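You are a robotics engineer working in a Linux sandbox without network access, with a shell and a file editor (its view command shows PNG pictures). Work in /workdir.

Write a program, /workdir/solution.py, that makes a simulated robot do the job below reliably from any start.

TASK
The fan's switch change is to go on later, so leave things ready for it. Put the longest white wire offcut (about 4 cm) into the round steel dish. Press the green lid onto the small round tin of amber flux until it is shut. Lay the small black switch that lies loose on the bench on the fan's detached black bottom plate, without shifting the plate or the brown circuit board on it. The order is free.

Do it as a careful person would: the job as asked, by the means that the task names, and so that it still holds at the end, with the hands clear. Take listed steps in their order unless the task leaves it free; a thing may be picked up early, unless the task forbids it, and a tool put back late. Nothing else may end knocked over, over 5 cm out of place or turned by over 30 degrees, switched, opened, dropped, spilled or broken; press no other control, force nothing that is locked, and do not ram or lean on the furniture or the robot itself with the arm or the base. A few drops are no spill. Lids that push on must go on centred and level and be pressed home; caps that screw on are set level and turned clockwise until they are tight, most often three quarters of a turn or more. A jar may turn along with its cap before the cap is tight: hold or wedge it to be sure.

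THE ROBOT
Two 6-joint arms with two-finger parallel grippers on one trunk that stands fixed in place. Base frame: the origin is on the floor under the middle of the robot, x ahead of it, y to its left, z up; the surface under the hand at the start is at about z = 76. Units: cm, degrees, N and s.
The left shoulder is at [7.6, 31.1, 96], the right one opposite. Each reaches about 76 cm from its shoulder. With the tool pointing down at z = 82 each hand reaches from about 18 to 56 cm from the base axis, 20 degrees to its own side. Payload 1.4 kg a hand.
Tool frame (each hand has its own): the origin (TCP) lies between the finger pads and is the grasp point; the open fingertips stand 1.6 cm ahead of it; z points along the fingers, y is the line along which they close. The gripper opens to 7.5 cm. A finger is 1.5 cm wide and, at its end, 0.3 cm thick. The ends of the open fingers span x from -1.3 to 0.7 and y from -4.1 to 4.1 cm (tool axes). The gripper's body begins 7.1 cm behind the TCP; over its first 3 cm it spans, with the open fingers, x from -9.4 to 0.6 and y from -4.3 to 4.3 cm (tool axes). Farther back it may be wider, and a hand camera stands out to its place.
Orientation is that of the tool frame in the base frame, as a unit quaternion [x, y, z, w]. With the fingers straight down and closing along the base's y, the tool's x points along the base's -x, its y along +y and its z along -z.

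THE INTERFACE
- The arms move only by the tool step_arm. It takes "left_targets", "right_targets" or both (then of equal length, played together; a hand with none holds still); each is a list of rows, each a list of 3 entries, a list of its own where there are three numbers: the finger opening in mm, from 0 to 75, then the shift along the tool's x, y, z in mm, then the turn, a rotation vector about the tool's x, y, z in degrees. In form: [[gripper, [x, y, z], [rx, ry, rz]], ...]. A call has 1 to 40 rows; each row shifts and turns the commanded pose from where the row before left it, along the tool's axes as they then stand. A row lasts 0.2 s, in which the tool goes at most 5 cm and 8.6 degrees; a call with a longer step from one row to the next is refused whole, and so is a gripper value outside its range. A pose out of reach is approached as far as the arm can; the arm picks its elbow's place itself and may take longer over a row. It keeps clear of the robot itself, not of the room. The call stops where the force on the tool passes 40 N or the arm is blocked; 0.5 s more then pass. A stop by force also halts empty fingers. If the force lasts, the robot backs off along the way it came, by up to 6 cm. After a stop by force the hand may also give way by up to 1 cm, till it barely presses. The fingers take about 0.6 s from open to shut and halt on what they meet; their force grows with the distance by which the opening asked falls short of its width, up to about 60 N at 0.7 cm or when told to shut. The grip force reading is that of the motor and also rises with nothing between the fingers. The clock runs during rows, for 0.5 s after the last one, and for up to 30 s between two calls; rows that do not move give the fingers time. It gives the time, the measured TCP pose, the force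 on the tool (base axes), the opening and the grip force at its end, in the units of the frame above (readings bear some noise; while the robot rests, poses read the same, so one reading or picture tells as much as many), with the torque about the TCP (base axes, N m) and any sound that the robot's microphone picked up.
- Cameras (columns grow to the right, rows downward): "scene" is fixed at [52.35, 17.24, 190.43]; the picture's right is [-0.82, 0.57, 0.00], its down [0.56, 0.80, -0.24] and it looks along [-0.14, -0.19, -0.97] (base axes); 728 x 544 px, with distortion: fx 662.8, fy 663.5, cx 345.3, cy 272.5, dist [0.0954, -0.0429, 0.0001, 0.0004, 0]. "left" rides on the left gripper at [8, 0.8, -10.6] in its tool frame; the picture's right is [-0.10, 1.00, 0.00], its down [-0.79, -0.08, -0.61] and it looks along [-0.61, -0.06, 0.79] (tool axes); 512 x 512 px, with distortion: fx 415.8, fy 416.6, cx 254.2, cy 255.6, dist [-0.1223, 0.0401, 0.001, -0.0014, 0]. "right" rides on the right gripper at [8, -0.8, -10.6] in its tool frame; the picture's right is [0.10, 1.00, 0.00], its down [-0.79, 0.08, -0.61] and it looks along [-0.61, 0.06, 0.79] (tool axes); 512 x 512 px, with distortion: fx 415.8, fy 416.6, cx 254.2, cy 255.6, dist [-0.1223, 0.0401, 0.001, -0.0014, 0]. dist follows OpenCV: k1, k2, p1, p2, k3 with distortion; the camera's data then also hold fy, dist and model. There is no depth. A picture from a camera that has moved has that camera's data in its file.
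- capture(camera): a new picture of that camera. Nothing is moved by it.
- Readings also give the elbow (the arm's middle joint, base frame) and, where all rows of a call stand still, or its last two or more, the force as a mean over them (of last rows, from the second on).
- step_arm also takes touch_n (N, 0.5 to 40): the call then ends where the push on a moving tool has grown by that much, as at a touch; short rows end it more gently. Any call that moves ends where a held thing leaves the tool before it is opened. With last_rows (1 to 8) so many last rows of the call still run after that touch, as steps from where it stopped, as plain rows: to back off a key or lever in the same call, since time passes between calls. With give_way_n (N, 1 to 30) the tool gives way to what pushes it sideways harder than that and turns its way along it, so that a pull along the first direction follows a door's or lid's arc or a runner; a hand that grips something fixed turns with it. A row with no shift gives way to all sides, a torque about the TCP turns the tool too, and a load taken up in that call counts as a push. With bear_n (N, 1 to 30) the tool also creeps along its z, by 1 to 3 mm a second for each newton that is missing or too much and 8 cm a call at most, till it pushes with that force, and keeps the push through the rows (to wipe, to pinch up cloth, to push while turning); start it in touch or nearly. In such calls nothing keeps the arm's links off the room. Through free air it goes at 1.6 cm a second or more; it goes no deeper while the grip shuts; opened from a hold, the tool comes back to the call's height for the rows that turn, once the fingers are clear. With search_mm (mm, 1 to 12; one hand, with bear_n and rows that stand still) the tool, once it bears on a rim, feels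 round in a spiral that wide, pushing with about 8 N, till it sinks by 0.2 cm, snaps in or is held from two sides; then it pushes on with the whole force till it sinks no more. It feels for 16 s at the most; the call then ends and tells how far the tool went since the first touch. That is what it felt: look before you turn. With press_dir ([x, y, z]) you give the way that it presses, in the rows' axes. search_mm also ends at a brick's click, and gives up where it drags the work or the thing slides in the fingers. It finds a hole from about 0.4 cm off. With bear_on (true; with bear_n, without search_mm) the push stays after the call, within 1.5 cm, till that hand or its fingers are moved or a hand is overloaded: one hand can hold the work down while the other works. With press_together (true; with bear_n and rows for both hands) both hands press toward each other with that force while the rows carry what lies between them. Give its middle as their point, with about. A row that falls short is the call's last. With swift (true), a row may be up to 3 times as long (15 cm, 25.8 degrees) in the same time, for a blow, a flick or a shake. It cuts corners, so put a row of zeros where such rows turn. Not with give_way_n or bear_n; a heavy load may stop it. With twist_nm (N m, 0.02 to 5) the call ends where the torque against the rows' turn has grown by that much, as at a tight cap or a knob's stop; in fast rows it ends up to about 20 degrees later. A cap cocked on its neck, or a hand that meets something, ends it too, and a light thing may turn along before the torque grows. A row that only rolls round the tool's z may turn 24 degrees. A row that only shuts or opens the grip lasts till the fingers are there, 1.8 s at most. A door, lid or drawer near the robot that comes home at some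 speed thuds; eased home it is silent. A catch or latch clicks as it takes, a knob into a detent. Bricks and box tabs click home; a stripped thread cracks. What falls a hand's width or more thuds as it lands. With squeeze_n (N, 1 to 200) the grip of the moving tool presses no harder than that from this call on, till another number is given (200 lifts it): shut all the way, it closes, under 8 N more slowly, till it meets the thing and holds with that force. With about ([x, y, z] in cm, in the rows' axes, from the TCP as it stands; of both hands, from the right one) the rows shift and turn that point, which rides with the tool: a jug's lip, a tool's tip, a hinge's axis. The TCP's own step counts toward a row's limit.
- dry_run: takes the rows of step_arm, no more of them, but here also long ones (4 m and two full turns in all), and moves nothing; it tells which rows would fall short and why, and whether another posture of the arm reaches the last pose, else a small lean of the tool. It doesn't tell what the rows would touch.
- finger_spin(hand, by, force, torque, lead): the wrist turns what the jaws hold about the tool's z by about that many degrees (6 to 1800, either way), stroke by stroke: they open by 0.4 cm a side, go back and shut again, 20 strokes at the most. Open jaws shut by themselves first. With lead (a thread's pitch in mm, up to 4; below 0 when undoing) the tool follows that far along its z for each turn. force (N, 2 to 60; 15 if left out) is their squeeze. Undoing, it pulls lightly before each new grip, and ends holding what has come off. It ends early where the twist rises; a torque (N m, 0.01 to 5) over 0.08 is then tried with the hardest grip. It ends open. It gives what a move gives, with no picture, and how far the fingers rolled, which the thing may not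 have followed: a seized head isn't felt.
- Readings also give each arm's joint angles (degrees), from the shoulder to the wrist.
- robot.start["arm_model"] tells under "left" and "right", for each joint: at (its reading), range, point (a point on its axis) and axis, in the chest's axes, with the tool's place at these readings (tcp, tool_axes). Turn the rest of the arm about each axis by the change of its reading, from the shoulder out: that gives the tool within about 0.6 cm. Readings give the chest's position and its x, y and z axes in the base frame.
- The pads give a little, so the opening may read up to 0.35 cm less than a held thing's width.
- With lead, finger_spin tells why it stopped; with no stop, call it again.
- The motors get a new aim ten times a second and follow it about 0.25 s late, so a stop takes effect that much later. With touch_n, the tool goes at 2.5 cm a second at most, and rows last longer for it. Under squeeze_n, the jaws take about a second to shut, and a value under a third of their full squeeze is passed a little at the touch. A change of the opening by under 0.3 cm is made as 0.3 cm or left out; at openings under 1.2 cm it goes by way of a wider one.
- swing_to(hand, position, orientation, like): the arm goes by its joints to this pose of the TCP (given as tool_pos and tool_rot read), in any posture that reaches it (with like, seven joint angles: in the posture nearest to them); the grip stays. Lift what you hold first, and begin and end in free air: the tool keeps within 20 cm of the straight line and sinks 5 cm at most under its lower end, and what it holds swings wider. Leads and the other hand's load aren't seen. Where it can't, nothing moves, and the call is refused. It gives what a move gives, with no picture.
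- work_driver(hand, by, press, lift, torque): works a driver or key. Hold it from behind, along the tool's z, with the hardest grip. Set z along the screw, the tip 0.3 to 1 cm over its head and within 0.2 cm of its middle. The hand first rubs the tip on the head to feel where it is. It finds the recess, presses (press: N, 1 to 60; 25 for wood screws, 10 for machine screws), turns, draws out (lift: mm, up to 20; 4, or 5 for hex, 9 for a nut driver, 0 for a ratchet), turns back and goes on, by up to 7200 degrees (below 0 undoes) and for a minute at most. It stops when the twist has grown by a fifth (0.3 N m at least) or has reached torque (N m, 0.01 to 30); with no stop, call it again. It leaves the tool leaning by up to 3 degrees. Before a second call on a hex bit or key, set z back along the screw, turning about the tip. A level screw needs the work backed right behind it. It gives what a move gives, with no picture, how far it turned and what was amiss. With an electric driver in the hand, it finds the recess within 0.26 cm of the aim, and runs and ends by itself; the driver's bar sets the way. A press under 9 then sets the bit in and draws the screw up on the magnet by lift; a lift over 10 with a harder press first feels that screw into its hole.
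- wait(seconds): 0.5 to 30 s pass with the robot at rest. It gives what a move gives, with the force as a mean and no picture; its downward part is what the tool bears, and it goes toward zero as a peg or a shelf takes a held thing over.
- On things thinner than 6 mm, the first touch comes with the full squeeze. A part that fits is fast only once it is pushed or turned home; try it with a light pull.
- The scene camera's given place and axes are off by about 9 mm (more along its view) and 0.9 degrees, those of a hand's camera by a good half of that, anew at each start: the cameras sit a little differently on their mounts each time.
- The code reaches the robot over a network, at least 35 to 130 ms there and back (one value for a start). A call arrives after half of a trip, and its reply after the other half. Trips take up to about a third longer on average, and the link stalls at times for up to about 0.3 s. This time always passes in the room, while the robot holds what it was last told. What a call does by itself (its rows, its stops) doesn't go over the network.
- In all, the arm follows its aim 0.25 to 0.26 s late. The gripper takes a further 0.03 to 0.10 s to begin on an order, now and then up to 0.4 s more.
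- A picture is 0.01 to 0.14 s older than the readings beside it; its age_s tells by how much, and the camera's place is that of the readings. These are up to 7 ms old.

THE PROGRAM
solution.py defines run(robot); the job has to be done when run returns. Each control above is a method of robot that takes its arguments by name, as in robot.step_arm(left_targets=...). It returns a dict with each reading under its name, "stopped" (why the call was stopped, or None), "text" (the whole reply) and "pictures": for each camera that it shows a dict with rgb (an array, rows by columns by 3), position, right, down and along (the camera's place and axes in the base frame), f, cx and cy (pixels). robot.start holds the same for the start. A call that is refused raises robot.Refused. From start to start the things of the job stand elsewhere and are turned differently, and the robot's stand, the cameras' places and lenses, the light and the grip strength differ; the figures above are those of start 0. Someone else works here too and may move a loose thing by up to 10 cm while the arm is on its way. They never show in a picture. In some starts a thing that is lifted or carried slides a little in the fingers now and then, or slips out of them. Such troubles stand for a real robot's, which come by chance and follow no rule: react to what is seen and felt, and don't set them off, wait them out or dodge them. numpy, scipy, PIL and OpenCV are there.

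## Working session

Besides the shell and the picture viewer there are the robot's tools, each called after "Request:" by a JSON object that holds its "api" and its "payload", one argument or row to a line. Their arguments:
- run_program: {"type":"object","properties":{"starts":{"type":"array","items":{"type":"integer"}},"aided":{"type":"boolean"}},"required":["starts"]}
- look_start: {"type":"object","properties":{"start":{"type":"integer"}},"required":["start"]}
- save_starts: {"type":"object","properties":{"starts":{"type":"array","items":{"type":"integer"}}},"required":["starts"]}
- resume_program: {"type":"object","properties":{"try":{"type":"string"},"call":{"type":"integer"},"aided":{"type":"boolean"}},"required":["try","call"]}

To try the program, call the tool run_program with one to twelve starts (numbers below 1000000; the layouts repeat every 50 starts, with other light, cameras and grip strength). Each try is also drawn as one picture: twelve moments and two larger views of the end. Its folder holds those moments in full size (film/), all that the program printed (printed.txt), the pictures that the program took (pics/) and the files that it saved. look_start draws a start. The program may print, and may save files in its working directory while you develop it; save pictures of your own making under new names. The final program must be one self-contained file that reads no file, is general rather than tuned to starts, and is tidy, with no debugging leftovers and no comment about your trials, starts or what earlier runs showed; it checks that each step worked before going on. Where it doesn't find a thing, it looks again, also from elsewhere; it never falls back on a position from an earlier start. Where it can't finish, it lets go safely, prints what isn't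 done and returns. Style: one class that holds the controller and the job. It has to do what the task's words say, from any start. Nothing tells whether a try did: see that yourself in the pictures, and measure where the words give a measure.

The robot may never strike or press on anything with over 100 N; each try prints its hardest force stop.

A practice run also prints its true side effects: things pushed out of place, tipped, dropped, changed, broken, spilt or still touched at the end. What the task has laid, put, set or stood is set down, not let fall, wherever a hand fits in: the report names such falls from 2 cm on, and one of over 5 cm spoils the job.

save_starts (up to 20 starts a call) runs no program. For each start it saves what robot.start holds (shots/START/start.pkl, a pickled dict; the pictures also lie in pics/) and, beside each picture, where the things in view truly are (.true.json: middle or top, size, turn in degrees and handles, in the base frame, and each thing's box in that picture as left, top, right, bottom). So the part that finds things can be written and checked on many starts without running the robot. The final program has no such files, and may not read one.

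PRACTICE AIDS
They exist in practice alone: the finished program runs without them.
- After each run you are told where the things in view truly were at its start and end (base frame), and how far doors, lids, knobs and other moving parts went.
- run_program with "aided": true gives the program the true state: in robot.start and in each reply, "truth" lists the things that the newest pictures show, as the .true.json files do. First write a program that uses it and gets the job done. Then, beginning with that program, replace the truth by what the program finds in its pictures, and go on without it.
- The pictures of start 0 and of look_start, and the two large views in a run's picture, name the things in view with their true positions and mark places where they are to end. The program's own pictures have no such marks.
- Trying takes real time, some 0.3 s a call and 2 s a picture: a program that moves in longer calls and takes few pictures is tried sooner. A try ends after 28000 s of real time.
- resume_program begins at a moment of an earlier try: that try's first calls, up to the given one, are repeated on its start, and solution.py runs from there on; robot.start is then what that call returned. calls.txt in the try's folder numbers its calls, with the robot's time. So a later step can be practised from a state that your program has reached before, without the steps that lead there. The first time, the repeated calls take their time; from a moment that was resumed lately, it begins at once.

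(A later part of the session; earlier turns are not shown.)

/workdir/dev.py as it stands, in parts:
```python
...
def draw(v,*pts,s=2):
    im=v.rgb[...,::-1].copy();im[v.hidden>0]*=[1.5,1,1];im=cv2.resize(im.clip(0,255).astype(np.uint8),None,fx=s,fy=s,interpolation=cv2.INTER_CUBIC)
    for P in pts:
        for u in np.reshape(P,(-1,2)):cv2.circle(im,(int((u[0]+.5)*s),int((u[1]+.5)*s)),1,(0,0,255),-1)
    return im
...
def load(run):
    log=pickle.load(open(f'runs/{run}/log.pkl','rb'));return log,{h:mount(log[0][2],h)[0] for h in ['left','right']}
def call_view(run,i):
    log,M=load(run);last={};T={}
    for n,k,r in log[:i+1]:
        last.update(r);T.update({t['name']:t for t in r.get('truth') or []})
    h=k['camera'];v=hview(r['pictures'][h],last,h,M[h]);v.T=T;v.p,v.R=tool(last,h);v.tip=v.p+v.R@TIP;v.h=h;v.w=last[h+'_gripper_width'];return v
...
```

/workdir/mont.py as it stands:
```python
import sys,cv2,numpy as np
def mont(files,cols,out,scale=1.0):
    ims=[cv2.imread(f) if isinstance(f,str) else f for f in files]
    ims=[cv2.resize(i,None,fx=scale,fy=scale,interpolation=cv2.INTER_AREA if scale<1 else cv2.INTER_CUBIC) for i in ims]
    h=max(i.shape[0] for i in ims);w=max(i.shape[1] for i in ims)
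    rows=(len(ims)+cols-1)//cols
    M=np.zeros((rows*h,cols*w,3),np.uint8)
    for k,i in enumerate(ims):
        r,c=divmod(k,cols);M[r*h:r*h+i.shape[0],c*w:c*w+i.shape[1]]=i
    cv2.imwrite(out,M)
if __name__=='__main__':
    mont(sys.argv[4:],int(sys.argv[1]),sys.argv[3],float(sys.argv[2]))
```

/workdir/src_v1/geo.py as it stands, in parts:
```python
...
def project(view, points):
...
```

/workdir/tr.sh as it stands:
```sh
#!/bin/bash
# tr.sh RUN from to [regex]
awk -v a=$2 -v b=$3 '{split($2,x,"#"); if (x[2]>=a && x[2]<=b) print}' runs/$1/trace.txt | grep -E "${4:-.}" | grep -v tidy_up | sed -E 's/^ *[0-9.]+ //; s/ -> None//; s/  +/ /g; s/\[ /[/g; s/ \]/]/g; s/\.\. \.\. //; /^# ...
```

Request:
{"api": "run_program", "payload": {
  "starts": [5,12,13,14,16,17,18,19],
  "aided": true
}}

```text
start 5: the program ran to its end; ended at 295 s after 306 calls; force stops 1, the hardest at 48 N; side effects: none; picture: runs/013_start5/film.png
truly, at the start (base frame, cm): white wire offcut middle [49.7, 21.5, 76.2], turned 131.0 degrees; screw dish middle [60.0, 27.0, 78.1], turned -90.0 degrees; flux tin lid middle [35.1, -14.2, 76.4], turned 58.0 degrees; flux tin middle [32.1, 24.2, 76.9], turned -53.0 degrees; new power switch middle [48.0, -18.7, 76.7], turned 152.0 degrees; fan bottom plate middle [65.4, -6.4, 78.7], turned -68.0 degrees; torch charging plug middle [33.8, -30.1, 79.7], turned -90.0 degrees; yellow torch middle [29.9, -30.5, 77.5], turned -90.0 degrees; new power switch button middle [46.6, -18.0, 76.4], slid to -0.0 (shut 0.0, open 0.3); teal cross screwdriver middle [69.3, 21.2, 77.4], turned 38.0 degrees; red meter lead middle [55.3, 45.4, 76.3]; solder wire middle [69.8, 17.5, 76.7]; worn power switch button middle [63.1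, -17.8, 80.7], slid to -0.0 (shut 0.0, open 0.3); worn power switch middle [63.9, -16.4, 80.5], turned -118.0 degrees; power strip cord middle [49.5, -38.5, 79.0]; charger lead middle [56.5, -31.1, 77.8]
truly, at the end (base frame, cm): white wire offcut middle [59.5, 27.2, 77.6], turned 174.0 degrees; screw dish middle [60.0, 27.0, 78.1], turned -90.0 degrees; flux tin lid middle [31.8, 24.3, 77.6], turned 104.0 degrees; flux tin middle [31.8, 24.3, 76.9], turned -53.0 degrees; new power switch middle [60.1, -3.3, 80.7], turned -155.0 degrees; fan bottom plate middle [65.4, -6.4, 78.7], turned -68.0 degrees; soldering iron plug middle [30.3, -45.8, 81.0], turned -90.0 degrees; soldering iron switch middle [29.9, -38.5, 80.0], turned to -12.0 degrees (shut -12.0, open 12.0); power strip plug middle [39.3, -45.8, 81.0], turned -90.0 degrees; power strip switch middle [39.1, -38.5, 80.0], turned to 12.0 degrees (shut -12.0, open 12.0); torch slider middle [28.1, -30.5, 79.2], slid to 0.0 (shut 0.0, open 0.7); torch charging plug middle [33.8, -30.1, 79.7], turned -90.0 degrees; yellow torch middle [29.9, -30.5, 77.5], turned -90.0 degrees; power strip cord middle [49.5, -38.5, 79.0]; soldering iron cord middle [41.4, -49.6, 66.2]; red meter lead middle [55.3, 45.4, 76.3]
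truly, parts that move: new power switch button slides from 0 (shut) to 3 (open) mm: -0 at the start, -0 to -0 on the way, -0 at the end; worn power switch button slides from 0 (shut) to 3 (open) mm: -0 at the start, -0 to -0 on the way, -0 at the end; voltmeter dial turns from 0 (shut) to 90 (open) degrees: 0 at the start, 0 to 0 on the way, 0 at the end; fan speed slider slides from 0 (shut) to 5 (open) mm: 0 at the start, 0 to 0 on the way, 0 at the end; night lamp slider slides from 0 (shut) to 5 (open) mm: 0 at the start, 0 to 0 on the way, 0 at the end; torch slider slides from 0 (shut) to 7 (open) mm: 0 at the start, 0 to 0 on the way, 0 at the end; power strip switch turns from -12 (shut) to 12 (open) degrees: 12 at the start, 12 to 12 on the way, 12 at the end; soldering iron switch turns from -12 (shut) to 12 (open) degrees: -12 at the start, -12 to -12 on the way, -12 at the end
Done.
['192:stopped in row 1 (left hand): the force on th', 'relay', '233:the lid sat askew on the tin'] t 294.9 calls 307 real 261

start 12: the program ran to its end; ended at 359 s after 287 calls; force stops 0; side effects: none; picture: runs/013_start12/film.png
truly, at the start (base frame, cm): white wire offcut middle [44.4, 1.7, 76.2], turned -119.0 degrees; screw dish middle [55.0, 22.0, 78.1], turned -90.0 degrees; flux tin lid middle [36.4, -18.1, 76.4], turned 6.0 degrees; flux tin middle [23.6, 13.6, 76.9], turned -114.0 degrees; new power switch middle [40.1, -23.9, 76.7], turned 100.0 degrees; fan bottom plate middle [60.4, -11.4, 78.7], turned -68.0 degrees; new power switch button middle [39.8, -22.3, 76.4], slid to -0.0 (shut 0.0, open 0.3); torch charging plug middle [28.8, -35.1, 79.7], turned -90.0 degrees; yellow torch middle [24.9, -35.5, 77.5], turned -90.0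 degrees; power strip switch middle [34.0, -43.5, 80.0], turned to 12.0 degrees (shut -12.0, open 12.0); worn power switch button middle [58.1, -22.8, 80.7], slid to -0.0 (shut 0.0, open 0.3); worn power switch middle [58.9, -21.4, 80.5], turned -118.0 degrees; fan speed slider middle [60.5, -21.9, 81.2], slid to 0.0 (shut 0.0, open 0.5); red battery connector middle [61.1, -12.2, 80.7], turned -68.0 degrees; charger lead middle [51.5, -36.1, 77.8]; red battery wire middle [62.3, -11.0, 81.5]
truly, at the end (base frame, cm): white wire offcut middle [44.2, 1.8, 76.2], turned -117.0 degrees; screw dish middle [55.0, 22.0, 78.1], turned -90.0 degrees; flux tin lid middle [23.6, 13.5, 77.6], turned 52.0 degrees; new power switch middle [55.3, -8.7, 80.7], turned -152.0 degrees; fan bottom plate middle [60.4, -11.4, 78.7], turned -68.0 degrees; soldering iron plug middle [25.3, -50.8, 81.0], turned -90.0 degrees; soldering iron switch middle [24.9, -43.5, 80.0], turned to -12.0 degrees (shut -12.0, open 12.0); power strip plug middle [34.3, -50.8, 81.0], turned -90.0 degrees; power strip switch middle [34.0, -43.5, 80.0], turned to 12.0 degrees (shut -12.0, open 12.0); torch charging plug middle [28.8, -35.1, 79.7], turned -90.0 degrees; torch slider middle [23.1, -35.5, 79.2], slid to 0.0 (shut 0.0, open 0.7); yellow torch middle [24.9, -35.5, 77.5], turned -90.0 degrees; power strip cord middle [44.5, -43.5, 79.0]; red meter lead middle [50.3, 40.4, 76.3]; soldering iron cord middle [36.4, -54.6, 66.2]; charger lead middle [51.5, -36.1, 77.8]
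truly, parts that move: new power switch button slides from 0 (shut) to 3 (open) mm: -0 at the start, -0 to -0 on the way, -0 at the end; power strip switch turns from -12 (shut) to 12 (open) degrees: 12 at the start, 12 to 12 on the way, 12 at the end; worn power switch button slides from 0 (shut) to 3 (open) mm: -0 at the start, -0 to -0 on the way, -0 at the end; fan speed slider slides from 0 (shut) to 5 (open) mm: 0 at the start, 0 to 0 on the way, 0 at the end; soldering iron switch turns from -12 (shut) to 12 (open) degrees: -12 at the start, -12 to -12 on the way, -12 at the end; torch slider slides from 0 (shut) to 7 (open) mm: 0 at the start, 0 to 0 on the way, 0 at the end; voltmeter dial turns from 0 (shut) to 90 (open) degrees: 0 at the start, 0 to 0 on the way, 0 at the end; night lamp slider slides from 0 (shut) to 5 (open) mm: 0 at the start, 0 to 0 on the way, 0 at the end
Not done: the white wire offcut is not in the dish (the wire isn't where it was)
["22:the wire isn't where it was", "32:the switch isn't where it was", "140:the wire isn't where it was", "215:the wire isn't where it was", "237:the wire isn't where it was", "259:the wire isn't where it was", "267:the wire isn't where it was", "275:the wire isn't where it was", "285:the wire isn't where it was"] t 358.8 calls 288 real 298

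start 13: the program ran to its end; ended at 256 s after 230 calls; force stops 0; side effects: none; picture: runs/013_start13/film.png
truly, at the start (base frame, cm): white wire offcut middle [35.2, 8.7, 76.2], turned 78.0 degrees; screw dish middle [55.0, 17.0, 78.1], turned -90.0 degrees; flux tin lid middle [32.4, -20.1, 76.4], turned -64.0 degrees; flux tin middle [36.3, -4.8, 76.9], turned 28.0 degrees; new power switch middle [44.5, -16.9, 76.7], turned -30.0 degrees; fan bottom plate middle [60.4, -16.4, 78.7], turned -68.0 degrees; new power switch button middle [45.9, -17.7, 76.4], slid to -0.0 (shut 0.0, open 0.3); torch charging plug middle [28.8, -40.1, 79.7], turned -90.0 degrees; torch slider middle [23.1, -40.5, 79.2], slid to 0.0 (shut 0.0, open 0.7); yellow torch middle [24.9, -40.5, 77.5], turned -90.0 degrees; red battery connector middle [61.1, -17.2, 80.7], turned -68.0 degrees; worn power switch button middle [58.1, -27.8, 80.7], slid to -0.0 (shut 0.0, open 0.3); worn power switch middle [58.9, -26.4, 80.5], turned -118.0 degrees; black battery wire middle [61.1, -13.9, 79.6]; red battery wire middle [62.3, -16.0, 81.5]; fan control board middle [61.9, -22.9, 80.7], turned -118.0 degrees
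truly, at the end (base frame, cm): white wire offcut middle [54.2, 17.3, 77.6], turned 167.0 degrees; screw dish middle [55.0, 17.0, 78.1], turned -90.0 degrees; flux tin lid middle [36.3, -4.8, 77.6], turned -49.0 degrees; new power switch middle [54.7, -13.6, 80.7], turned 17.0 degrees; fan bottom plate middle [60.4, -16.4, 78.7], turned -68.0 degrees; soldering iron switch middle [24.9, -48.5, 80.0], turned to -12.0 degrees (shut -12.0, open 12.0); soldering iron plug middle [25.3, -55.8, 81.0], turned -90.0 degrees; torch charging plug middle [28.8, -40.1, 79.7], turned -90.0 degrees; power strip switch middle [34.0, -48.5, 80.0], turned to 12.0 degrees (shut -12.0, open 12.0); torch slider middle [23.1, -40.5, 79.2], slid to 0.0 (shut 0.0, open 0.7); power strip plug middle [34.3, -55.8, 81.0], turned -90.0 degrees; yellow torch middle [24.9, -40.5, 77.5], turned -90.0 degrees; power strip cord middle [44.5, -48.5, 79.0]; charger lead middle [51.5, -41.1, 77.8]; black meter lead middle [52.5, 53.3, 76.3]; red meter lead middle [50.3, 35.4, 76.3]
truly, parts that move: new power switch button slides from 0 (shut) to 3 (open) mm: -0 at the start, -0 to -0 on the way, -0 at the end; torch slider slides from 0 (shut) to 7 (open) mm: 0 at the start, 0 to 0 on the way, 0 at the end; worn power switch button slides from 0 (shut) to 3 (open) mm: -0 at the start, -0 to -0 on the way, -0 at the end; soldering iron switch turns from -12 (shut) to 12 (open) degrees: -12 at the start, -12 to -12 on the way, -12 at the end; power strip switch turns from -12 (shut) to 12 (open) degrees: 12 at the start, 12 to 12 on the way, 12 at the end; night lamp slider slides from 0 (shut) to 5 (open) mm: 0 at the start, 0 to 0 on the way, 0 at the end; fan speed slider slides from 0 (shut)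 to 5 (open) mm: 0 at the start, 0 to 0 on the way, 0 at the end; voltmeter dial turns from 0 (shut) to 90 (open) degrees: 0 at the start, 0 to 0 on the way, 0 at the end
Not done: the white wire offcut is not in the dish (the wire isn't where it was)
["10:the wire isn't where it was", "197:the wire wasn't seen where it belongs", '202:the left arm fell short', "208:the wire isn't where it was", "214:the wire isn't where it was", '218:the left arm fell short', '222:the left arm fell short', "228:the wire isn't where it was"] t 256.3 calls 231 real 224

start 14: the program ran to its end; ended at 193 s after 196 calls; force stops 0; side effects: none; picture: runs/013_start14/film.png
truly, at the start (base frame, cm): white wire offcut middle [35.8, 13.4, 76.2], turned -40.0 degrees; screw dish middle [55.0, 22.0, 78.1], turned -90.0 degrees; flux tin lid middle [26.8, -13.5, 76.4], turned 171.0 degrees; flux tin middle [32.8, -3.7, 76.9], turned -55.0 degrees; new power switch middle [42.0, -11.6, 76.7], turned 164.0 degrees; fan bottom plate middle [60.4, -11.4, 78.7], turned -68.0 degrees; torch charging plug middle [28.8, -35.1, 79.7], turned -90.0 degrees; new power switch button middle [40.4, -11.2, 76.4], slid to -0.0 (shut 0.0, open 0.3); yellow torch middle [24.9, -35.5, 77.5], turned -90.0 degrees; power strip switch middle [34.0, -43.5, 80.0], turned to 12.0 degrees (shut -12.0, open 12.0); worn power switch button middle [58.1, -22.8, 80.7], slid to -0.0 (shut 0.0, open 0.3); worn power switch middle [58.9, -21.4, 80.5], turned -118.0 degrees; charger lead middle [51.5, -36.1, 77.8]; power strip cord middle [44.5, -43.5, 79.0]; fan speed slider middle [60.5, -21.9, 81.2], slid to 0.0 (shut 0.0, open 0.5); red battery connector middle [61.1, -12.2, 80.7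], turned -68.0 degrees
truly, at the end (base frame, cm): white wire offcut middle [54.5, 22.1, 77.6], turned -10.0 degrees; screw dish middle [55.0, 22.0, 78.1], turned -90.0 degrees; flux tin lid middle [32.8, -3.7, 77.6], turned 172.0 degrees; new power switch middle [55.8, -8.5, 80.7], turned -157.0 degrees; fan bottom plate middle [60.4, -11.4, 78.7], turned -68.0 degrees; soldering iron plug middle [25.3, -50.8, 81.0], turned -90.0 degrees; soldering iron switch middle [24.9, -43.5, 80.0], turned to -12.0 degrees (shut -12.0, open 12.0); power strip plug middle [34.3, -50.8, 81.0], turned -90.0 degrees; power strip switch middle [34.0, -43.5, 80.0], turned to 12.0 degrees (shut -12.0, open 12.0); torch charging plug middle [28.8, -35.1, 79.7], turned -90.0 degrees; torch slider middle [23.1, -35.5, 79.2], slid to 0.0 (shut 0.0, open 0.7); yellow torch middle [24.9, -35.5, 77.5], turned -90.0 degrees; power strip cord middle [44.5, -43.5, 79.0]; red meter lead middle [50.3, 40.4, 76.3]; charger lead middle [51.5, -36.1, 77.8]; soldering iron cord middle [36.4, -54.6, 66.2]
truly, parts that move: new power switch button slides from 0 (shut) to 3 (open) mm: -0 at the start, -0 to 0.1 on the way, -0 at the end; power strip switch turns from -12 (shut) to 12 (open) degrees: 12 at the start, 12 to 12 on the way, 12 at the end; worn power switch button slides from 0 (shut) to 3 (open) mm: -0 at the start, -0 to -0 on the way, -0 at the end; fan speed slider slides from 0 (shut) to 5 (open) mm: 0 at the start, 0 to 0 on the way, 0 at the end; soldering iron switch turns from -12 (shut) to 12 (open) degrees: -12 at the start, -12 to -12 on the way, -12 at the end; torch slider slides from 0 (shut) to 7 (open) mm: 0 at the start, 0 to 0 on the way, 0 at the end; night lamp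 slider slides from 0 (shut) to 5 (open) mm: 0 at the start, 0 to 0 on the way, 0 at the end
Done.
[] t 192.5 calls 197 real 167

start 16: the program ran to its end; ended at 188 s after 188 calls; force stops 0; side effects: none; picture: runs/013_start16/film.png
truly, at the start (base frame, cm): white wire offcut middle [47.5, 5.9, 76.2], turned -93.0 degrees; screw dish middle [55.0, 22.0, 78.1], turned -90.0 degrees; flux tin lid middle [23.7, -10.3, 76.4], turned 169.0 degrees; flux tin middle [35.2, 1.1, 76.9], turned -19.0 degrees; new power switch middle [44.1, -13.9, 76.7], turned -152.0 degrees; fan bottom plate middle [60.4, -11.4, 78.7], turned -68.0 degrees; new power switch button middle [42.7, -14.7, 76.4], slid to -0.0 (shut 0.0, open 0.3); yellow torch middle [24.9, -35.5, 77.5], turned -90.0 degrees; red meter lead middle [50.3, 40.4, 76.3]; worn power switch button middle [58.1, -22.8, 80.7], slid to -0.0 (shut 0.0, open 0.3); worn power switch middle [58.9, -21.4, 80.5], turned -118.0 degrees; red battery connector middle [61.1, -12.2, 80.7], turned -68.0 degrees; fan speed slider middle [60.5, -21.9, 81.2], slid to 0.0 (shut 0.0, open 0.5); red battery wire middle [62.3, -11.0, 81.5]; black battery wire middle [61.1, -8.9, 79.6]; power strip switch middle [34.0, -43.5, 80.0], turned to 12.0 degrees (shut -12.0, open 12.0)
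truly, at the end (base frame, cm): white wire offcut middle [53.9, 21.9, 77.6], turned -7.0 degrees; screw dish middle [55.0, 22.0, 78.1], turned -90.0 degrees; flux tin lid middle [35.1, 1.0, 77.6], turned -178.0 degrees; new power switch middle [55.5, -8.2, 80.7], turned -159.0 degrees; fan bottom plate middle [60.4, -11.4, 78.7], turned -68.0 degrees; soldering iron plug middle [25.3, -50.8, 81.0], turned -90.0 degrees; soldering iron switch middle [24.9, -43.5, 80.0], turned to -12.0 degrees (shut -12.0, open 12.0); power strip plug middle [34.3, -50.8, 81.0], turned -90.0 degrees; power strip switch middle [34.0, -43.5, 80.0], turned to 12.0 degrees (shut -12.0, open 12.0); torch charging plug middle [28.8, -35.1, 79.7], turned -90.0 degrees; torch slider middle [23.1, -35.5, 79.2], slid to 0.0 (shut 0.0, open 0.7); yellow torch middle [24.9, -35.5, 77.5], turned -90.0 degrees; power strip cord middle [44.5, -43.5, 79.0]; red meter lead middle [50.3, 40.4, 76.3]; soldering iron cord middle [36.4, -54.6, 66.2]; charger lead middle [51.5, -36.1, 77.8]
truly, parts that move: new power switch button slides from 0 (shut) to 3 (open) mm: -0 at the start, -0 to -0 on the way, -0 at the end; worn power switch button slides from 0 (shut) to 3 (open) mm: -0 at the start, -0 to -0 on the way, -0 at the end; fan speed slider slides from 0 (shut) to 5 (open) mm: 0 at the start, 0 to 0 on the way, 0 at the end; power strip switch turns from -12 (shut) to 12 (open) degrees: 12 at the start, 12 to 12 on the way, 12 at the end; voltmeter dial turns from 0 (shut) to 90 (open) degrees: 0 at the start, 0 to 0 on the way, 0 at the end; soldering iron switch turns from -12 (shut) to 12 (open) degrees: -12 at the start, -12 to -12 on the way, -12 at the end; torch slider slides from 0 (shut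) to 7 (open) mm: 0 at the start, 0 to 0 on the way, 0 at the end; night lamp slider slides from 0 (shut) to 5 (open) mm: 0 at the start, 0 to 0 on the way, 0 at the end
Done.
["109:the lid isn't where it was"] t 188.3 calls 189 real 162

start 17: the program ran to its end; ended at 454 s after 442 calls; force stops 0; side effects: none; picture: runs/013_start17/film.png
truly, at the start (base frame, cm): white wire offcut middle [43.0, 16.4, 76.2], turned -159.0 degrees; screw dish middle [55.0, 22.0, 78.1], turned -90.0 degrees; flux tin lid middle [40.5, -4.7, 76.4], turned 37.0 degrees; flux tin middle [29.3, 1.5, 76.9], turned -48.0 degrees; new power switch middle [29.5, -12.3, 76.7], turned 147.0 degrees; fan bottom plate middle [60.4, -11.4, 78.7], turned -68.0 degrees; new power switch button middle [28.2, -11.4, 76.4], slid to -0.0 (shut 0.0, open 0.3); torch charging plug middle [28.8, -35.1, 79.7], turned -90.0 degrees; red meter lead middle [50.3, 40.4, 76.3]; torch slider middle [23.1, -35.5, 79.2], slid to 0.0 (shut 0.0, open 0.7); yellow torch middle [24.9, -35.5, 77.5], turned -90.0 degrees; black meter lead middle [52.5, 58.3, 76.3]; voltmeter dial middle [58.6, 50.0, 79.3], turned to 0.0 degrees (shut 0.0, open 90.0); red battery connector middle [61.1, -12.2, 80.7], turned -68.0 degrees; worn power switch button middle [58.1, -22.8, 80.7], slid to -0.0 (shut 0.0, open 0.3); worn power switch middle [58.9, -21.4, 80.5], turned -118.0 degrees
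truly, at the end (base frame, cm): white wire offcut middle [53.8, 21.8, 77.6], turned 169.0 degrees; screw dish middle [55.0, 22.0, 78.1], turned -90.0 degrees; flux tin lid middle [29.0, 1.8, 77.6], turned 82.0 degrees; flux tin middle [29.0, 1.8, 76.9], turned -47.0 degrees; new power switch middle [55.3, -8.4, 80.7], turned 22.0 degrees; fan bottom plate middle [60.4, -11.4, 78.7], turned -68.0 degrees; soldering iron plug middle [25.3, -50.8, 81.0], turned -90.0 degrees; soldering iron switch middle [24.9, -43.5, 80.0], turned to -12.0 degrees (shut -12.0, open 12.0); power strip plug middle [34.3, -50.8, 81.0], turned -90.0 degrees; power strip switch middle [34.1, -43.5, 80.0], turned to 12.0 degrees (shut -12.0, open 12.0); torch charging plug middle [28.8, -35.1, 79.7], turned -90.0 degrees; torch slider middle [23.1, -35.5, 79.2], slid to 0.0 (shut 0.0, open 0.7); yellow torch middle [24.9, -35.5, 77.5], turned -90.0 degrees; power strip cord middle [44.5, -43.5, 79.0]; red meter lead middle [50.3, 40.4, 76.3]; charger lead middle [51.5, -36.1, 77.8]
truly, parts that move: new power switch button slides from 0 (shut) to 3 (open) mm: -0 at the start, -0 to -0 on the way, -0 at the end; torch slider slides from 0 (shut) to 7 (open) mm: 0 at the start, 0 to 0 on the way, 0 at the end; voltmeter dial turns from 0 (shut) to 90 (open) degrees: 0 at the start, 0 to 0 on the way, 0 at the end; worn power switch button slides from 0 (shut) to 3 (open) mm: -0 at the start, -0 to -0 on the way, -0 at the end; soldering iron switch turns from -12 (shut) to 12 (open) degrees: -12 at the start, -12 to -12 on the way, -12 at the end; power strip switch turns from -12 (shut) to 12 (open) degrees: 12 at the start, 12 to 12 on the way, 12 at the end; night lamp slider slides from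 0 (shut) to 5 (open) mm: 0 at the start, 0 to 0 on the way, 0 at the end
Done.
["10:the wire isn't where it was", "88:the tin isn't where it was", "320:the lid didn't snap home", 'relay', '361:the lid sat askew on the tin'] t 454.3 calls 443 real 396

start 18: the program ran to its end; ended at 194 s after 191 calls; force stops 0; side effects: none; picture: runs/013_start18/film.png
truly, at the start (base frame, cm): white wire offcut middle [44.0, 12.1, 76.2], turned 154.0 degrees; screw dish middle [55.0, 22.0, 78.1], turned -90.0 degrees; flux tin lid middle [38.8, 2.9, 76.4], turned -7.0 degrees; flux tin middle [25.2, -1.4, 76.9], turned -142.0 degrees; new power switch middle [37.6, -20.8, 76.7], turned 102.0 degrees; fan bottom plate middle [60.4, -11.4, 78.7], turned -68.0 degrees; new power switch button middle [37.3, -19.2, 76.4], slid to -0.0 (shut 0.0, open 0.3); red meter lead middle [50.3, 40.4, 76.3]; torch charging plug middle [28.8, -35.1, 79.7], turned -90.0 degrees; torch slider middle [23.1, -35.5, 79.2], slid to 0.0 (shut 0.0, open 0.7); black meter lead middle [52.5, 58.3, 76.3]; yellow torch middle [24.9, -35.5, 77.5], turned -90.0 degrees; voltmeter dial middle [58.6, 50.0, 79.3], turned to 0.0 degrees (shut 0.0, open 90.0); red meter probe middle [59.9, 42.5, 76.6], turned 180.0 degrees; blue voltmeter middle [60.0, 50.0, 77.4], turned -90.0 degrees; red battery connector middle [61.1, -12.2, 80.7], turned -68.0 degrees
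truly, at the end (base frame, cm): white wire offcut middle [54.4, 22.5, 77.6], turned 170.0 degrees; screw dish middle [55.0, 22.0, 78.1], turned -90.0 degrees; flux tin lid middle [25.2, -1.4, 77.6], turned -26.0 degrees; flux tin middle [25.2, -1.4, 76.9], turned -142.0 degrees; new power switch middle [55.1, -8.3, 80.7], turned 19.0 degrees; fan bottom plate middle [60.4, -11.4, 78.7], turned -68.0 degrees; soldering iron plug middle [25.3, -50.8, 81.0], turned -90.0 degrees; soldering iron switch middle [24.9, -43.5, 80.0], turned to -12.0 degrees (shut -12.0, open 12.0); power strip plug middle [34.3, -50.8, 81.0], turned -90.0 degrees; power strip switch middle [34.0, -43.5, 80.0], turned to 12.0 degrees (shut -12.0, open 12.0); torch charging plug middle [28.8, -35.1, 79.7], turned -90.0 degrees; torch slider middle [23.1, -35.5, 79.2], slid to 0.0 (shut 0.0, open 0.7); yellow torch middle [24.9, -35.5, 77.5], turned -90.0 degrees; power strip cord middle [44.5, -43.5, 79.0]; red meter lead middle [50.3, 40.4, 76.3]; soldering iron cord middle [36.4, -54.6, 66.2]
truly, parts that move: new power switch button slides from 0 (shut) to 3 (open) mm: -0 at the start, -0 to -0 on the way, -0 at the end; torch slider slides from 0 (shut) to 7 (open) mm: 0 at the start, 0 to 0 on the way, 0 at the end; voltmeter dial turns from 0 (shut) to 90 (open) degrees: 0 at the start, 0 to 0 on the way, 0 at the end; worn power switch button slides from 0 (shut) to 3 (open) mm: -0 at the start, -0 to -0 on the way, -0 at the end; soldering iron switch turns from -12 (shut) to 12 (open) degrees: -12 at the start, -12 to -12 on the way, -12 at the end; power strip switch turns from -12 (shut) to 12 (open) degrees: 12 at the start, 12 to 12 on the way, 12 at the end; fan speed slider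 slides from 0 (shut) to 5 (open) mm: 0 at the start, 0 to 0 on the way, 0 at the end; night lamp slider slides from 0 (shut) to 5 (open) mm: 0 at the start, 0 to 0 on the way, 0 at the end
Done.
["10:the wire isn't where it was"] t 193.7 calls 192 real 174

start 19: the program ran to its end; ended at 236 s after 193 calls; force stops 0; side effects: none; picture: runs/013_start19/film.png
truly, at the start (base frame, cm): white wire offcut middle [51.3, 12.7, 76.2], turned 10.0 degrees; screw dish middle [60.0, 22.0, 78.1], turned -90.0 degrees; flux tin lid middle [44.8, -5.4, 76.4], turned -97.0 degrees; flux tin middle [28.3, 0.0, 76.9], turned -119.0 degrees; new power switch middle [40.2, -23.1, 76.7], turned -76.0 degrees; fan bottom plate middle [65.4, -11.4, 78.7], turned -68.0 degrees; new power switch button middle [40.6, -24.7, 76.4], slid to -0.0 (shut 0.0, open 0.3); torch charging plug middle [33.8, -35.1, 79.7], turned -90.0 degrees; torch slider middle [28.1, -35.5, 79.2], slid to 0.0 (shut 0.0, open 0.7); yellow torch middle [29.9, -35.5, 77.5], turned -90.0 degrees; soldering iron switch middle [29.9, -43.5, 80.0], turned to -12.0 degrees (shut -12.0, open 12.0); red meter lead middle [55.3, 40.4, 76.3]; power strip switch middle [39.0, -43.5, 80.0], turned to 12.0 degrees (shut -12.0, open 12.0); worn power switch button middle [63.1, -22.8, 80.7], slid to -0.0 (shut 0.0, open 0.3); worn power switch middle [63.9, -21.4, 80.5], turned -118.0 degrees; red battery connector middle [66.1, -12.2, 80.7], turned -68.0 degrees
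truly, at the end (base frame, cm): white wire offcut middle [58.9, 21.8, 77.6], turned -9.0 degrees; screw dish middle [60.0, 22.0, 78.1], turned -90.0 degrees; flux tin lid middle [28.4, 0.1, 77.6], turned -74.0 degrees; flux tin middle [28.4, 0.1, 76.9], turned -120.0 degrees; new power switch middle [48.8, -25.3, 76.6], turned -20.0 degrees; fan bottom plate middle [65.4, -11.4, 78.7], turned -68.0 degrees; soldering iron plug middle [30.3, -50.8, 81.0], turned -90.0 degrees; soldering iron switch middle [29.9, -43.5, 80.0], turned to -12.0 degrees (shut -12.0, open 12.0); power strip plug middle [39.3, -50.8, 81.0], turned -90.0 degrees; torch slider middle [28.1, -35.5, 79.2], slid to 0.0 (shut 0.0, open 0.7); power strip switch middle [39.0, -43.5, 80.0], turned to 12.0 degrees (shut -12.0, open 12.0); torch charging plug middle [33.8, -35.1, 79.7], turned -90.0 degrees; yellow torch middle [29.9, -35.5, 77.5], turned -90.0 degrees; power strip cord middle [49.5, -43.5, 79.0]; soldering iron cord middle [41.4, -54.6, 66.2]; red meter lead middle [55.3, 40.4, 76.3]
truly, parts that move: new power switch button slides from 0 (shut) to 3 (open) mm: -0 at the start, -0 to -0 on the way, -0 at the end; torch slider slides from 0 (shut) to 7 (open) mm: 0 at the start, 0 to 0 on the way, 0 at the end; soldering iron switch turns from -12 (shut) to 12 (open) degrees: -12 at the start, -12 to -12 on the way, -12 at the end; power strip switch turns from -12 (shut) to 12 (open) degrees: 12 at the start, 12 to 12 on the way, 12 at the end; worn power switch button slides from 0 (shut) to 3 (open) mm: -0 at the start, -0 to -0 on the way, -0 at the end; fan speed slider slides from 0 (shut) to 5 (open) mm: 0 at the start, 0 to 0 on the way, 0 at the end; night lamp slider slides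 from 0 (shut) to 5 (open) mm: 0 at the start, 0 to 0 on the way, 0 at the end
Not done: the switch is not on the bottom plate (the switch isn't where it was)
["48:the switch isn't where it was", "142:the switch isn't where it was", "148:the switch isn't where it was", "154:the switch isn't where it was", "175:the switch wasn't found", "179:the switch isn't where it was", "185:the switch isn't where it was", "191:the switch isn't where it was"] t 235.8 calls 194 real 210
```

```bash
cd /workdir && ./tr.sh 013_start12 0 24 . 200; ./tr.sh 013_start12 115 290 "wire|XX|lower" 170 | grep -v survey | head -50
```

```text
#3 survey plate [59.6 -10.1 76.] y24 s0.97; dish [53.4 24.2 76.] y0 s0.69; lid [35.6 -17. 76.] y0 s0.44; tin [22.8 14.4 76.] y0 s1.04; wire [43.48 2.58 76.] y61 s0.64; switch [39.1 -22.15 76.] y0 s0.1
#3 choose left wire [43.48 2.58 85.] -> <-36,10,0>
#6 sight left wire 9.00 -> [44.58 0.05 76.] y59 s0.75 tip [41.57 4.14 85.62] lag 0.62 w 7.50 F 0.5 TRUE [44.4, 1.7, 76.2] y-119.0 t0
#6 choose left wire [44.58 0.05 76.] -> <-121,8,0>
#8 sight left wire 2.50 0.00 -> [44.02 -0.03 76.] y58 s0.84 tip [45.25 0.89 83.71] lag 0.41 w 2.01 F -1.3 TRUE [44.4, 1.7, 76.2] y-119.0 t0
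#10 sight left wire 2.50 0.00 -> [44.04 0.06 76.] y58 s0.86 tip [44.78 0.24 80.29] lag 0.89 w 2.01 F 1.9 TRUE [44.4, 1.7, 76.2] y-119.0 t0
#12 sight left wire 2.50 0.00 -> [44.01 0.14 76.] y57 s0.83 tip [44.6 0.04 78.2] lag 0.90 w 2.01 F 1.6 TRUE [44.4, 1.7, 76.2] y-119.0 t0
#21 lower left [44.01 0.14 76.] 1.50 -> True tip [44.06 0.2 76.31] lag 1.26 w 1.99 F 5.0
#22 XX sight Setback("the wire isn't where it was")
#120 choose left wire [43.47 2.58 85.] -> <-36,10,-0>
#123 sight left wire 9.00 -> [44.65 -0.04 76.] y59 s0.75 tip [41.77 4.3 85.59] lag 0.59 w 7.47 F 1.4 TRUE [44.4, 1.7, 76.2] y-119.0 t0
#123 choose left wire [44.65 -0.04 76.] -> <-121,8,0>
#125 sight left wire 2.50 0.00 -> [44.03 -0.01 76.] y58 s0.84 tip [45.3 0.86 83.72] lag 0.42 w 2.04 F 0.0 TRUE [44.4, 1.7, 76.2] y-119.0 t0
#127 sight left wire 2.50 0.00 -> [43.99 -0. 76.] y58 s0.87 tip [44.44 0.48 79.6] lag 0.20 w 2.04 F 0.9 TRUE [44.4, 1.7, 76.2] y-119.0 t0
#129 sight left wire 2.50 0.00 -> [43.95 0.17 76.] y57 s0.81 tip [44.38 0.09 78.08] lag 0.78 w 2.04 F 1.2 TRUE [44.4, 1.7, 76.2] y-119.0 t0
#139 lower left [43.95 0.17 76.] 1.50 -> True tip [44.06 0.07 76.3] lag 1.50 w 2.02 F 5.6 TRUE lid-tin [0. 0. 0.7] t0
#140 XX sight Setback("the wire isn't where it was")
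#165 lower right [46.57 -25.87 76.] 1.50 -> True tip [46.58 -25.9 76.25] lag 1.10 w 3.19 F 6.2 TRUE lid-tin [0. 0. 0.7] t0
#187 lower right [54.85 -8.56 80.75] 1.50 -> True tip [54.99 -8.52 80.42] lag 1.51 w 1.32 F 4.0 TRUE lid-tin [0. 0. 0.7] t0
#195 choose left wire [43.48 2.6 85.] -> <-36,10,0>
#198 sight left wire 9.00 -> [44.56 0.12 76.] y59 s0.76 tip [41.89 4.4 85.64] lag 0.64 w 7.50 F 1.7 TRUE [44.4, 1.7, 76.2] y-119.0 t0
#198 choose left wire [44.56 0.12 76.] -> <-121,8,0>
#200 sight left wire 2.50 0.00 -> [44.02 -0.01 76.] y58 s0.84 tip [45.26 0.97 83.72] lag 0.42 w 2.01 F -1.2 TRUE [44.4, 1.7, 76.2] y-119.0 t0
#202 sight left wire 2.50 0.00 -> [44.02 0.03 76.] y58 s0.86 tip [44.7 0.36 80.26] lag 0.86 w 2.01 F 1.7 TRUE [44.4, 1.7, 76.2] y-119.0 t0
#204 sight left wire 2.50 0.00 -> [43.93 0.1 76.] y58 s0.80 tip [44.39 0.36 78.06] lag 0.76 w 2.01 F 1.6 TRUE [44.4, 1.7, 76.2] y-119.0 t0
#214 lower left [43.93 0.1 76.] 1.50 -> True tip [43.94 0.04 76.28] lag 1.48 w 1.99 F 5.0 TRUE lid-tin [0. 0. 0.7] t0
#215 XX sight Setback("the wire isn't where it was")
#218 choose left wire [43.48 2.59 85.] -> <-36,10,0>
#221 sight left wire 9.00 -> [44.51 0.02 76.] y59 s0.75 tip [41.65 4.34 85.72] lag 0.72 w 7.50 F 3.0 TRUE [44.4, 1.7, 76.2] y-119.0 t0
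#221 choose left wire [44.51 0.02 76.] -> <-121,8,0>
#223 sight left wire 2.50 0.00 -> [44.02 -0.05 76.] y58 s0.85 tip [45.1 0.94 83.63] lag 0.33 w 1.96 F -0.5 TRUE [44.4, 1.7, 76.2] y-119.0 t0
#225 sight left wire 2.50 0.00 -> [44. 0.06 76.] y58 s0.88 tip [44.63 0.23 80.04] lag 0.64 w 1.96 F 2.1 TRUE [44.4, 1.7, 76.2] y-119.0 t0
#227 sight left wire 2.50 0.00 -> [43.98 0.15 76.] y58 s0.83 tip [44.49 0.08 78.01] lag 0.71 w 1.96 F 2.8 TRUE [44.4, 1.7, 76.2] y-119.0 t0
#236 lower left [43.98 0.15 76.] 1.50 -> True tip [44.03 0.1 76.31] lag 1.26 w 1.95 F 5.5 TRUE lid-tin [0. 0. 0.7] t0
#237 XX sight Setback("the wire isn't where it was")
#240 choose left wire [43.48 2.6 85.] -> <-36,10,0>
#243 sight left wire 9.00 -> [44.75 0.09 76.] y59 s0.75 tip [41.74 4.23 85.49] lag 0.49 w 7.46 F 2.2 TRUE [44.4, 1.7, 76.2] y-119.0 t0
#243 choose left wire [44.75 0.09 76.] -> <-121,8,0>
#245 sight left wire 2.50 0.00 -> [44.03 0.02 76.] y58 s0.83 tip [45.46 1.02 83.59] lag 0.29 w 2.02 F -0.1 TRUE [44.4, 1.7, 76.2] y-119.0 t0
#247 sight left wire 2.50 0.00 -> [43.99 0.07 76.] y58 s0.87 tip [44.31 0.51 79.64] lag 0.24 w 2.02 F 1.1 TRUE [44.4, 1.7, 76.2] y-119.0 t0
#249 sight left wire 2.50 0.00 -> [43.96 0.16 76.] y57 s0.79 tip [44.28 0.16 77.95] lag 0.65 w 2.02 F 1.7 TRUE [44.4, 1.7, 76.2] y-119.0 t0
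#258 lower left [43.96 0.16 76.] 1.50 -> True tip [43.97 0.11 76.32] lag 1.27 w 2.02 F 3.8 TRUE lid-tin [0. 0. 0.7] t0
#259 XX sight Setback("the wire isn't where it was")
#262 choose left wire [43.31 2.71 85.] -> <-36,10,0>
#265 sight left wire 9.00 -> [44.39 0.18 76.] y61 s0.76 tip [41.64 4.27 85.63] lag 0.63 w 7.50 F 1.3 TRUE [44.2, 1.8, 76.2] y-117.0 t0
#265 choose left wire [44.39 0.18 76.] -> <61,8,-0>
#267 XX sight Setback("the wire isn't where it was")
#270 choose left wire [43.31 2.71 85.] -> <-36,10,0>
#273 sight left wire 9.00 -> [44.37 0.17 76.] y61 s0.75 tip [41.55 4.25 85.44] lag 0.44 w 7.50 F 2.2 TRUE [44.2, 1.8, 76.2] y-117.0 t0
#273 choose left wire [44.37 0.17 76.] -> <61,8,-0>
#275 XX sight Setback("the wire isn't where it was")
#278 choose left wire [43.31 2.7 85.] -> <-36,10,0>
#281 sight left wire 9.00 -> [44.39 0.14 76.] y61 s0.75 tip [41.42 4.36 85.65] lag 0.65 w 7.48 F 2.4 TRUE [44.2, 1.8, 76.2] y-117.0 t0
#281 choose left wire [44.39 0.14 76.] -> <61,8,-0>
#283 sight left wire 2.50 0.00 -> [43.94 0.93 76.] y60 s0.91 tip [44.27 -0.44 83.67] lag 0.37 w 2.02 F -0.2 TRUE [44.2, 1.8, 76.2] y-117.0 t0
#285 XX sight Setback("the wire isn't where it was")
```

```bash
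cd /workdir && ./tr.sh 013_start19 40 52 . 250; ./tr.sh 013_start19 136 200 "switch|XX" 250 | sed -E 's/survey.*; switch/survey switch/'; ./tr.sh 013_start13 170 204 . 200
```

```text
#40 release left tip [59. 22.26 81.32] lag -0.95 w 1.73 F -2.1
#40 set_down left [59.49 22.22 77.5] <-9,28,0> tip [59. 22.26 81.32] lag -0.95 w 1.73 F -2.1
#42 match_wire [60.12 21.65 76.] y-10 s0.72
#42 confirm left wire dish tip [58.39 22.34 81.47] lag -0.53 w 1.73 F -1.0
#42 stow_wire 
#45 survey plate [65. -10.7 76.] y21 s0.95; dish [60.2 22.4 76.] y0 s0.66; lid [45. -4.6 76.] y0 s0.41; tin [28.8 1. 76.] y0 s1.02; switch [24.25 11.15 76.] y0 s0.13
#45 choose right switch [24.25 11.15 85.] -> <66,10,0>
#48 XX sight Setback("the switch isn't where it was")
#51 survey plate [65.3 -10.7 76.] y21 s0.96; dish [60.2 22.2 76.] y0 s0.66; lid [45. -4.6 76.] y0 s0.41; tin [28.8 1. 76.] y0 s1.02; switch [40.3 -22.45 76.] y0 s0.12
#51 choose right lid [45. -4.6 85.] -> <33,10,-0>
#138 sight right switch 9.00 -> [40.05 -23.59 76.] y-75 s0.65 tip [39.63 -22.64 85.5] lag 0.50 w 7.49 F 2.7 TRUE [40.2, -23.1, 76.7] y-76.0 t16
#138 choose right switch [40.05 -23.59 76.] -> <-75,15,0>
#140 sight right switch 2.50 0.00 -> [39.87 -23.63 76.] y-75 s0.61 tip [39.6 -22.08 84.17] lag -0.23 w 3.28 F -0.9 TRUE [40.2, -23.1, 76.7] y-76.0 t16
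#142 XX sight Setback("the switch isn't where it was")
#145 survey switch [48.85 -24.85 76.] y0 s0.10
#145 choose right switch [48.85 -24.85 85.] -> <7,10,0>
#148 XX sight Setback("the switch isn't where it was")
#151 survey switch [24.85 1.85 76.] y0 s0.09
#151 choose right switch [24.85 1.85 85.] -> <59,0,0>
#154 XX sight Setback("the switch isn't where it was")
#157 survey switch [24.55 -7.15 76.] y0 s0.07
#175 XX search Setback("the switch wasn't found")
#176 survey switch [24.4 11.3 76.] y0 s0.13
#176 choose right switch [24.4 11.3 85.] -> <66,10,-0>
#179 XX sight Setback("the switch isn't where it was")
#182 survey switch [48.85 -24.85 76.] y0 s0.10
#182 choose right switch [48.85 -24.85 85.] -> <7,10,0>
#185 XX sight Setback("the switch isn't where it was")
#188 survey switch [24.85 1.85 76.] y0 s0.09
#188 choose right switch [24.85 1.85 85.] -> <59,0,0>
#191 XX sight Setback("the switch isn't where it was")
#173 pick left wire .. tip [44.84 9.74 78.23] lag -0.76 w 0.34 F -0.9
#173 choose left dish [56.9 16.17 77.5] -> <-15,20,0>
#175 carry left [52.56 17.35 82.3] <-15,20,0> tip [52.3 17.09 81.66] lag -0.64 w 0.34 F -0.7
#176 sight left dish 5.00 -> [55.45 17.17 76.] y0 s0.61 tip [52.3 17.09 81.66] lag -0.64 w 0.34 F -0.7 TRUE [55.0, 17.0, 78.1] y-90.0 t0
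#178 carry left [54.49 17.43 80.7] <-15,20,0> tip [54.76 17.16 81.43] lag 0.73 w 0.34 F 1.8
#188 lower left [54.49 17.43 77.5] 1.50 -> True tip [54.48 17.47 78.05] lag 1.51 w 0.34 F 4.8 TRUE lid-tin [0. 0. 0.7] t0
#191 release left tip [53.76 17.66 80.03] lag -1.02 w 1.73 F -2.0 TRUE lid-tin [0. 0. 0.7] t0
#191 set_down left [54.49 17.43 77.5] <-15,20,0> tip [53.76 17.66 80.03] lag -1.02 w 1.73 F -2.0
#193 match_wire [54.81 17.02 76.] y-15 s0.42
#195 match_wire [54.65 17.07 76.] y-15 s0.39
#197 match_wire [54.74 16.93 76.] y-15 s0.36
#197 XX confirm Setback("the wire wasn't seen where it belongs")
#200 survey plate [60.5 -17.6 76.] y21 s0.80; dish [55.6 16. 76.] y0 s0.79; lid [36. -6. 76.] y0 s0.45; tin [51.6 29.4 76.] y0 s0.46; wire [20.1 -6. 76.] y87 s0.18
#200 choose left wire [20.1 -6. 85.] -> <-69,-0,0>
#202 !! ["left hand out of reach, approached as far as the arm can: row 2 (row 2: the arm would meet the robot's body; short by 1.0 cm and 0.0 degrees)"]
#202 XX pick Setback('the left arm fell short')
```

```bash
cd /workdir && rm -f v/*.png; cat > t20.py <<'E'
from dev import *
ims=[]
for run,i in [('013_start12',22),('013_start12',267),('013_start12',285),('013_start19',148),('013_start13',193),('013_start13',197)]:
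    v=call_view(run,i); ims.append(draw(v,s=1)[:400])
cv2.imwrite('v/a.png',np.vstack([np.hstack(ims[:3]),np.hstack(ims[3:])]))
E
python3 t20.py
```

```text
(no output)
```

View /workdir/v/a.png

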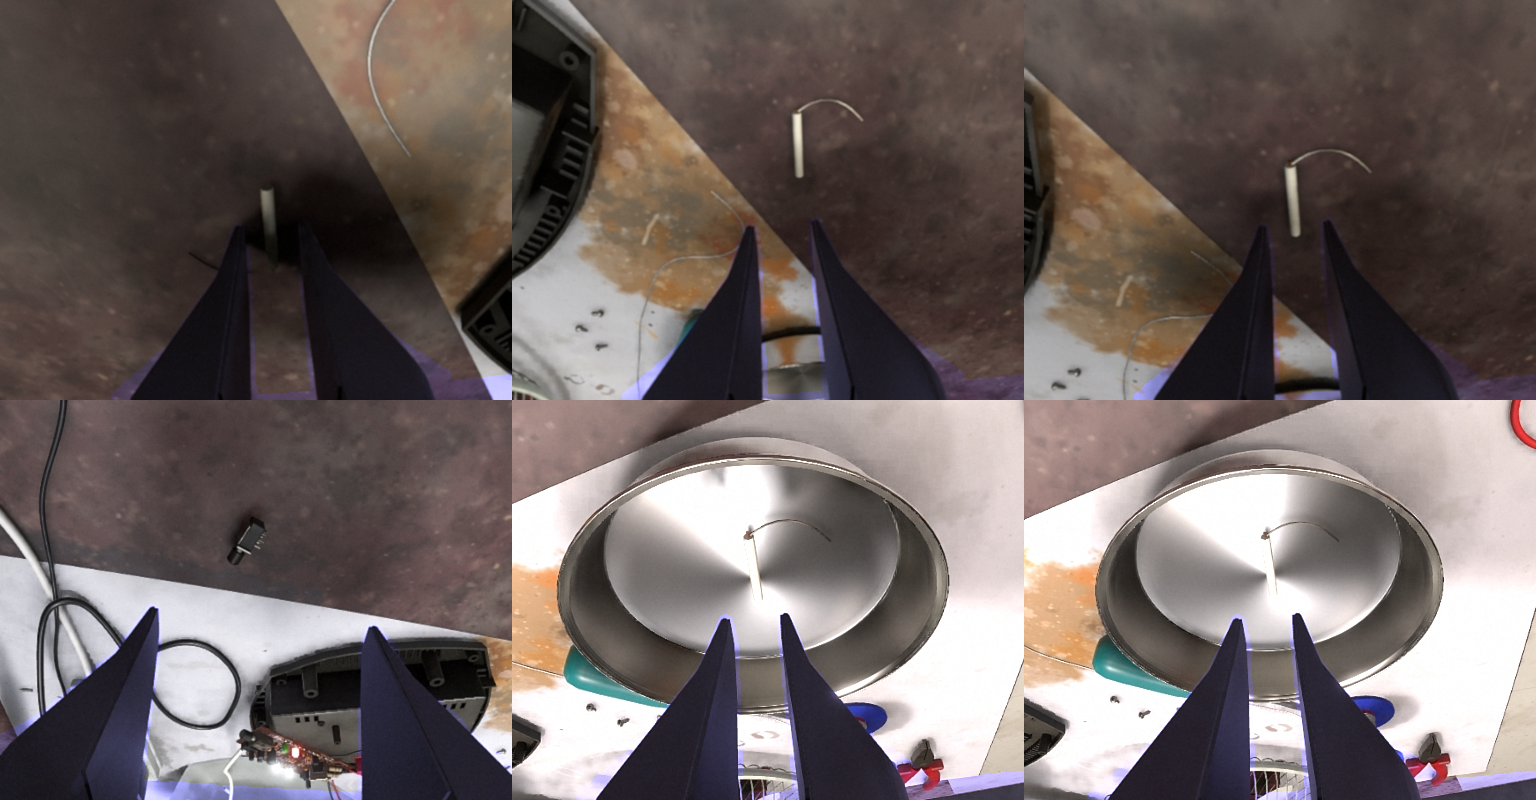

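```bash
cd /workdir
rm -f v/*.png; cat > t20.py <<'E'
from dev import *
ims=[]
log,_=load('013_start19')
for i,(n,k,r) in enumerate(log):
    if n=='capture' and k['camera']!='scene' and i>=138:
        T={t['name']:t for t in r.get('truth',[])}
        if 'new power switch' in T:
            v=call_view('013_start19',i); t=T['new power switch']; u=project(v,np.array(t['centre'])).round().astype(int)
            if 50<u[0]<460 and 30<u[1]<400:
                im=cv2.copyMakeBorder(((v.rgb[...,::-1]/255)**.6*255).astype(np.uint8),50,50,50,50,0)[u[1]+10:u[1]+90,u[0]+10:u[0]+90]
                ims.append(cv2.resize(im,None,fx=5,fy=5,interpolation=cv2.INTER_CUBIC)); print(i,{k:x for k,x in t.items() if k!='box'},T.get('new power switch button',{}).get('centre'),T.get('new power switch button',{}).get('axis'))
mont(ims[:6],3,'v/a.png')
E
python3 t20.py | cut -c1-260
```

```text
138 {'name': 'new power switch', 'centre': [40.2, -23.1, 76.7], 'size': [1.6, 1.4, 1.2], 'yaw': -76.0, 'tilt': 16, 'foot_top_z': [75.9, 77.5]} [40.6, -24.7, 76.4] [-0.24, 0.93, 0.27]
140 {'name': 'new power switch', 'centre': [40.2, -23.1, 76.7], 'size': [1.6, 1.4, 1.2], 'yaw': -76.0, 'tilt': 16, 'foot_top_z': [75.9, 77.5]} [40.6, -24.7, 76.4] [-0.24, 0.93, 0.27]
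142 {'name': 'new power switch', 'centre': [48.6, -25.2, 76.6], 'size': [1.6, 1.4, 1.2], 'yaw': -20.0, 'tilt': 90, 'foot_top_z': [75.8, 77.4]} [50.0, -25.9, 76.9] [-0.93, 0.34, -0.16]
148 {'name': 'new power switch', 'centre': [48.8, -25.3, 76.6], 'size': [1.6, 1.4, 1.2], 'yaw': -20.0, 'tilt': 90, 'foot_top_z': [75.8, 77.4]} [50.2, -26.0, 76.9] [-0.93, 0.34, -0.16]
161 {'name': 'new power switch', 'centre': [48.8, -25.3, 76.6], 'size': [1.6, 1.4, 1.2], 'yaw': -20.0, 'tilt': 90, 'foot_top_z': [75.8, 77.4]} None None
168 {'name': 'new power switch', 'centre': [48.8, -25.3, 76.6], 'size': [1.6, 1.4, 1.2], 'yaw': -20.0, 'tilt': 90, 'foot_top_z': [75.8, 77.4]} [50.2, -26.0, 76.9] [-0.93, 0.34, -0.16]
174 {'name': 'new power switch', 'centre': [48.8, -25.3, 76.6], 'size': [1.6, 1.4, 1.2], 'yaw': -20.0, 'tilt': 90, 'foot_top_z': [75.8, 77.4]} [50.2, -26.0, 76.9] [-0.93, 0.34, -0.16]
185 {'name': 'new power switch', 'centre': [48.8, -25.3, 76.6], 'size': [1.6, 1.4, 1.2], 'yaw': -20.0, 'tilt': 90, 'foot_top_z': [75.8, 77.4]} [50.2, -26.0, 76.9] [-0.93, 0.34, -0.16]
```

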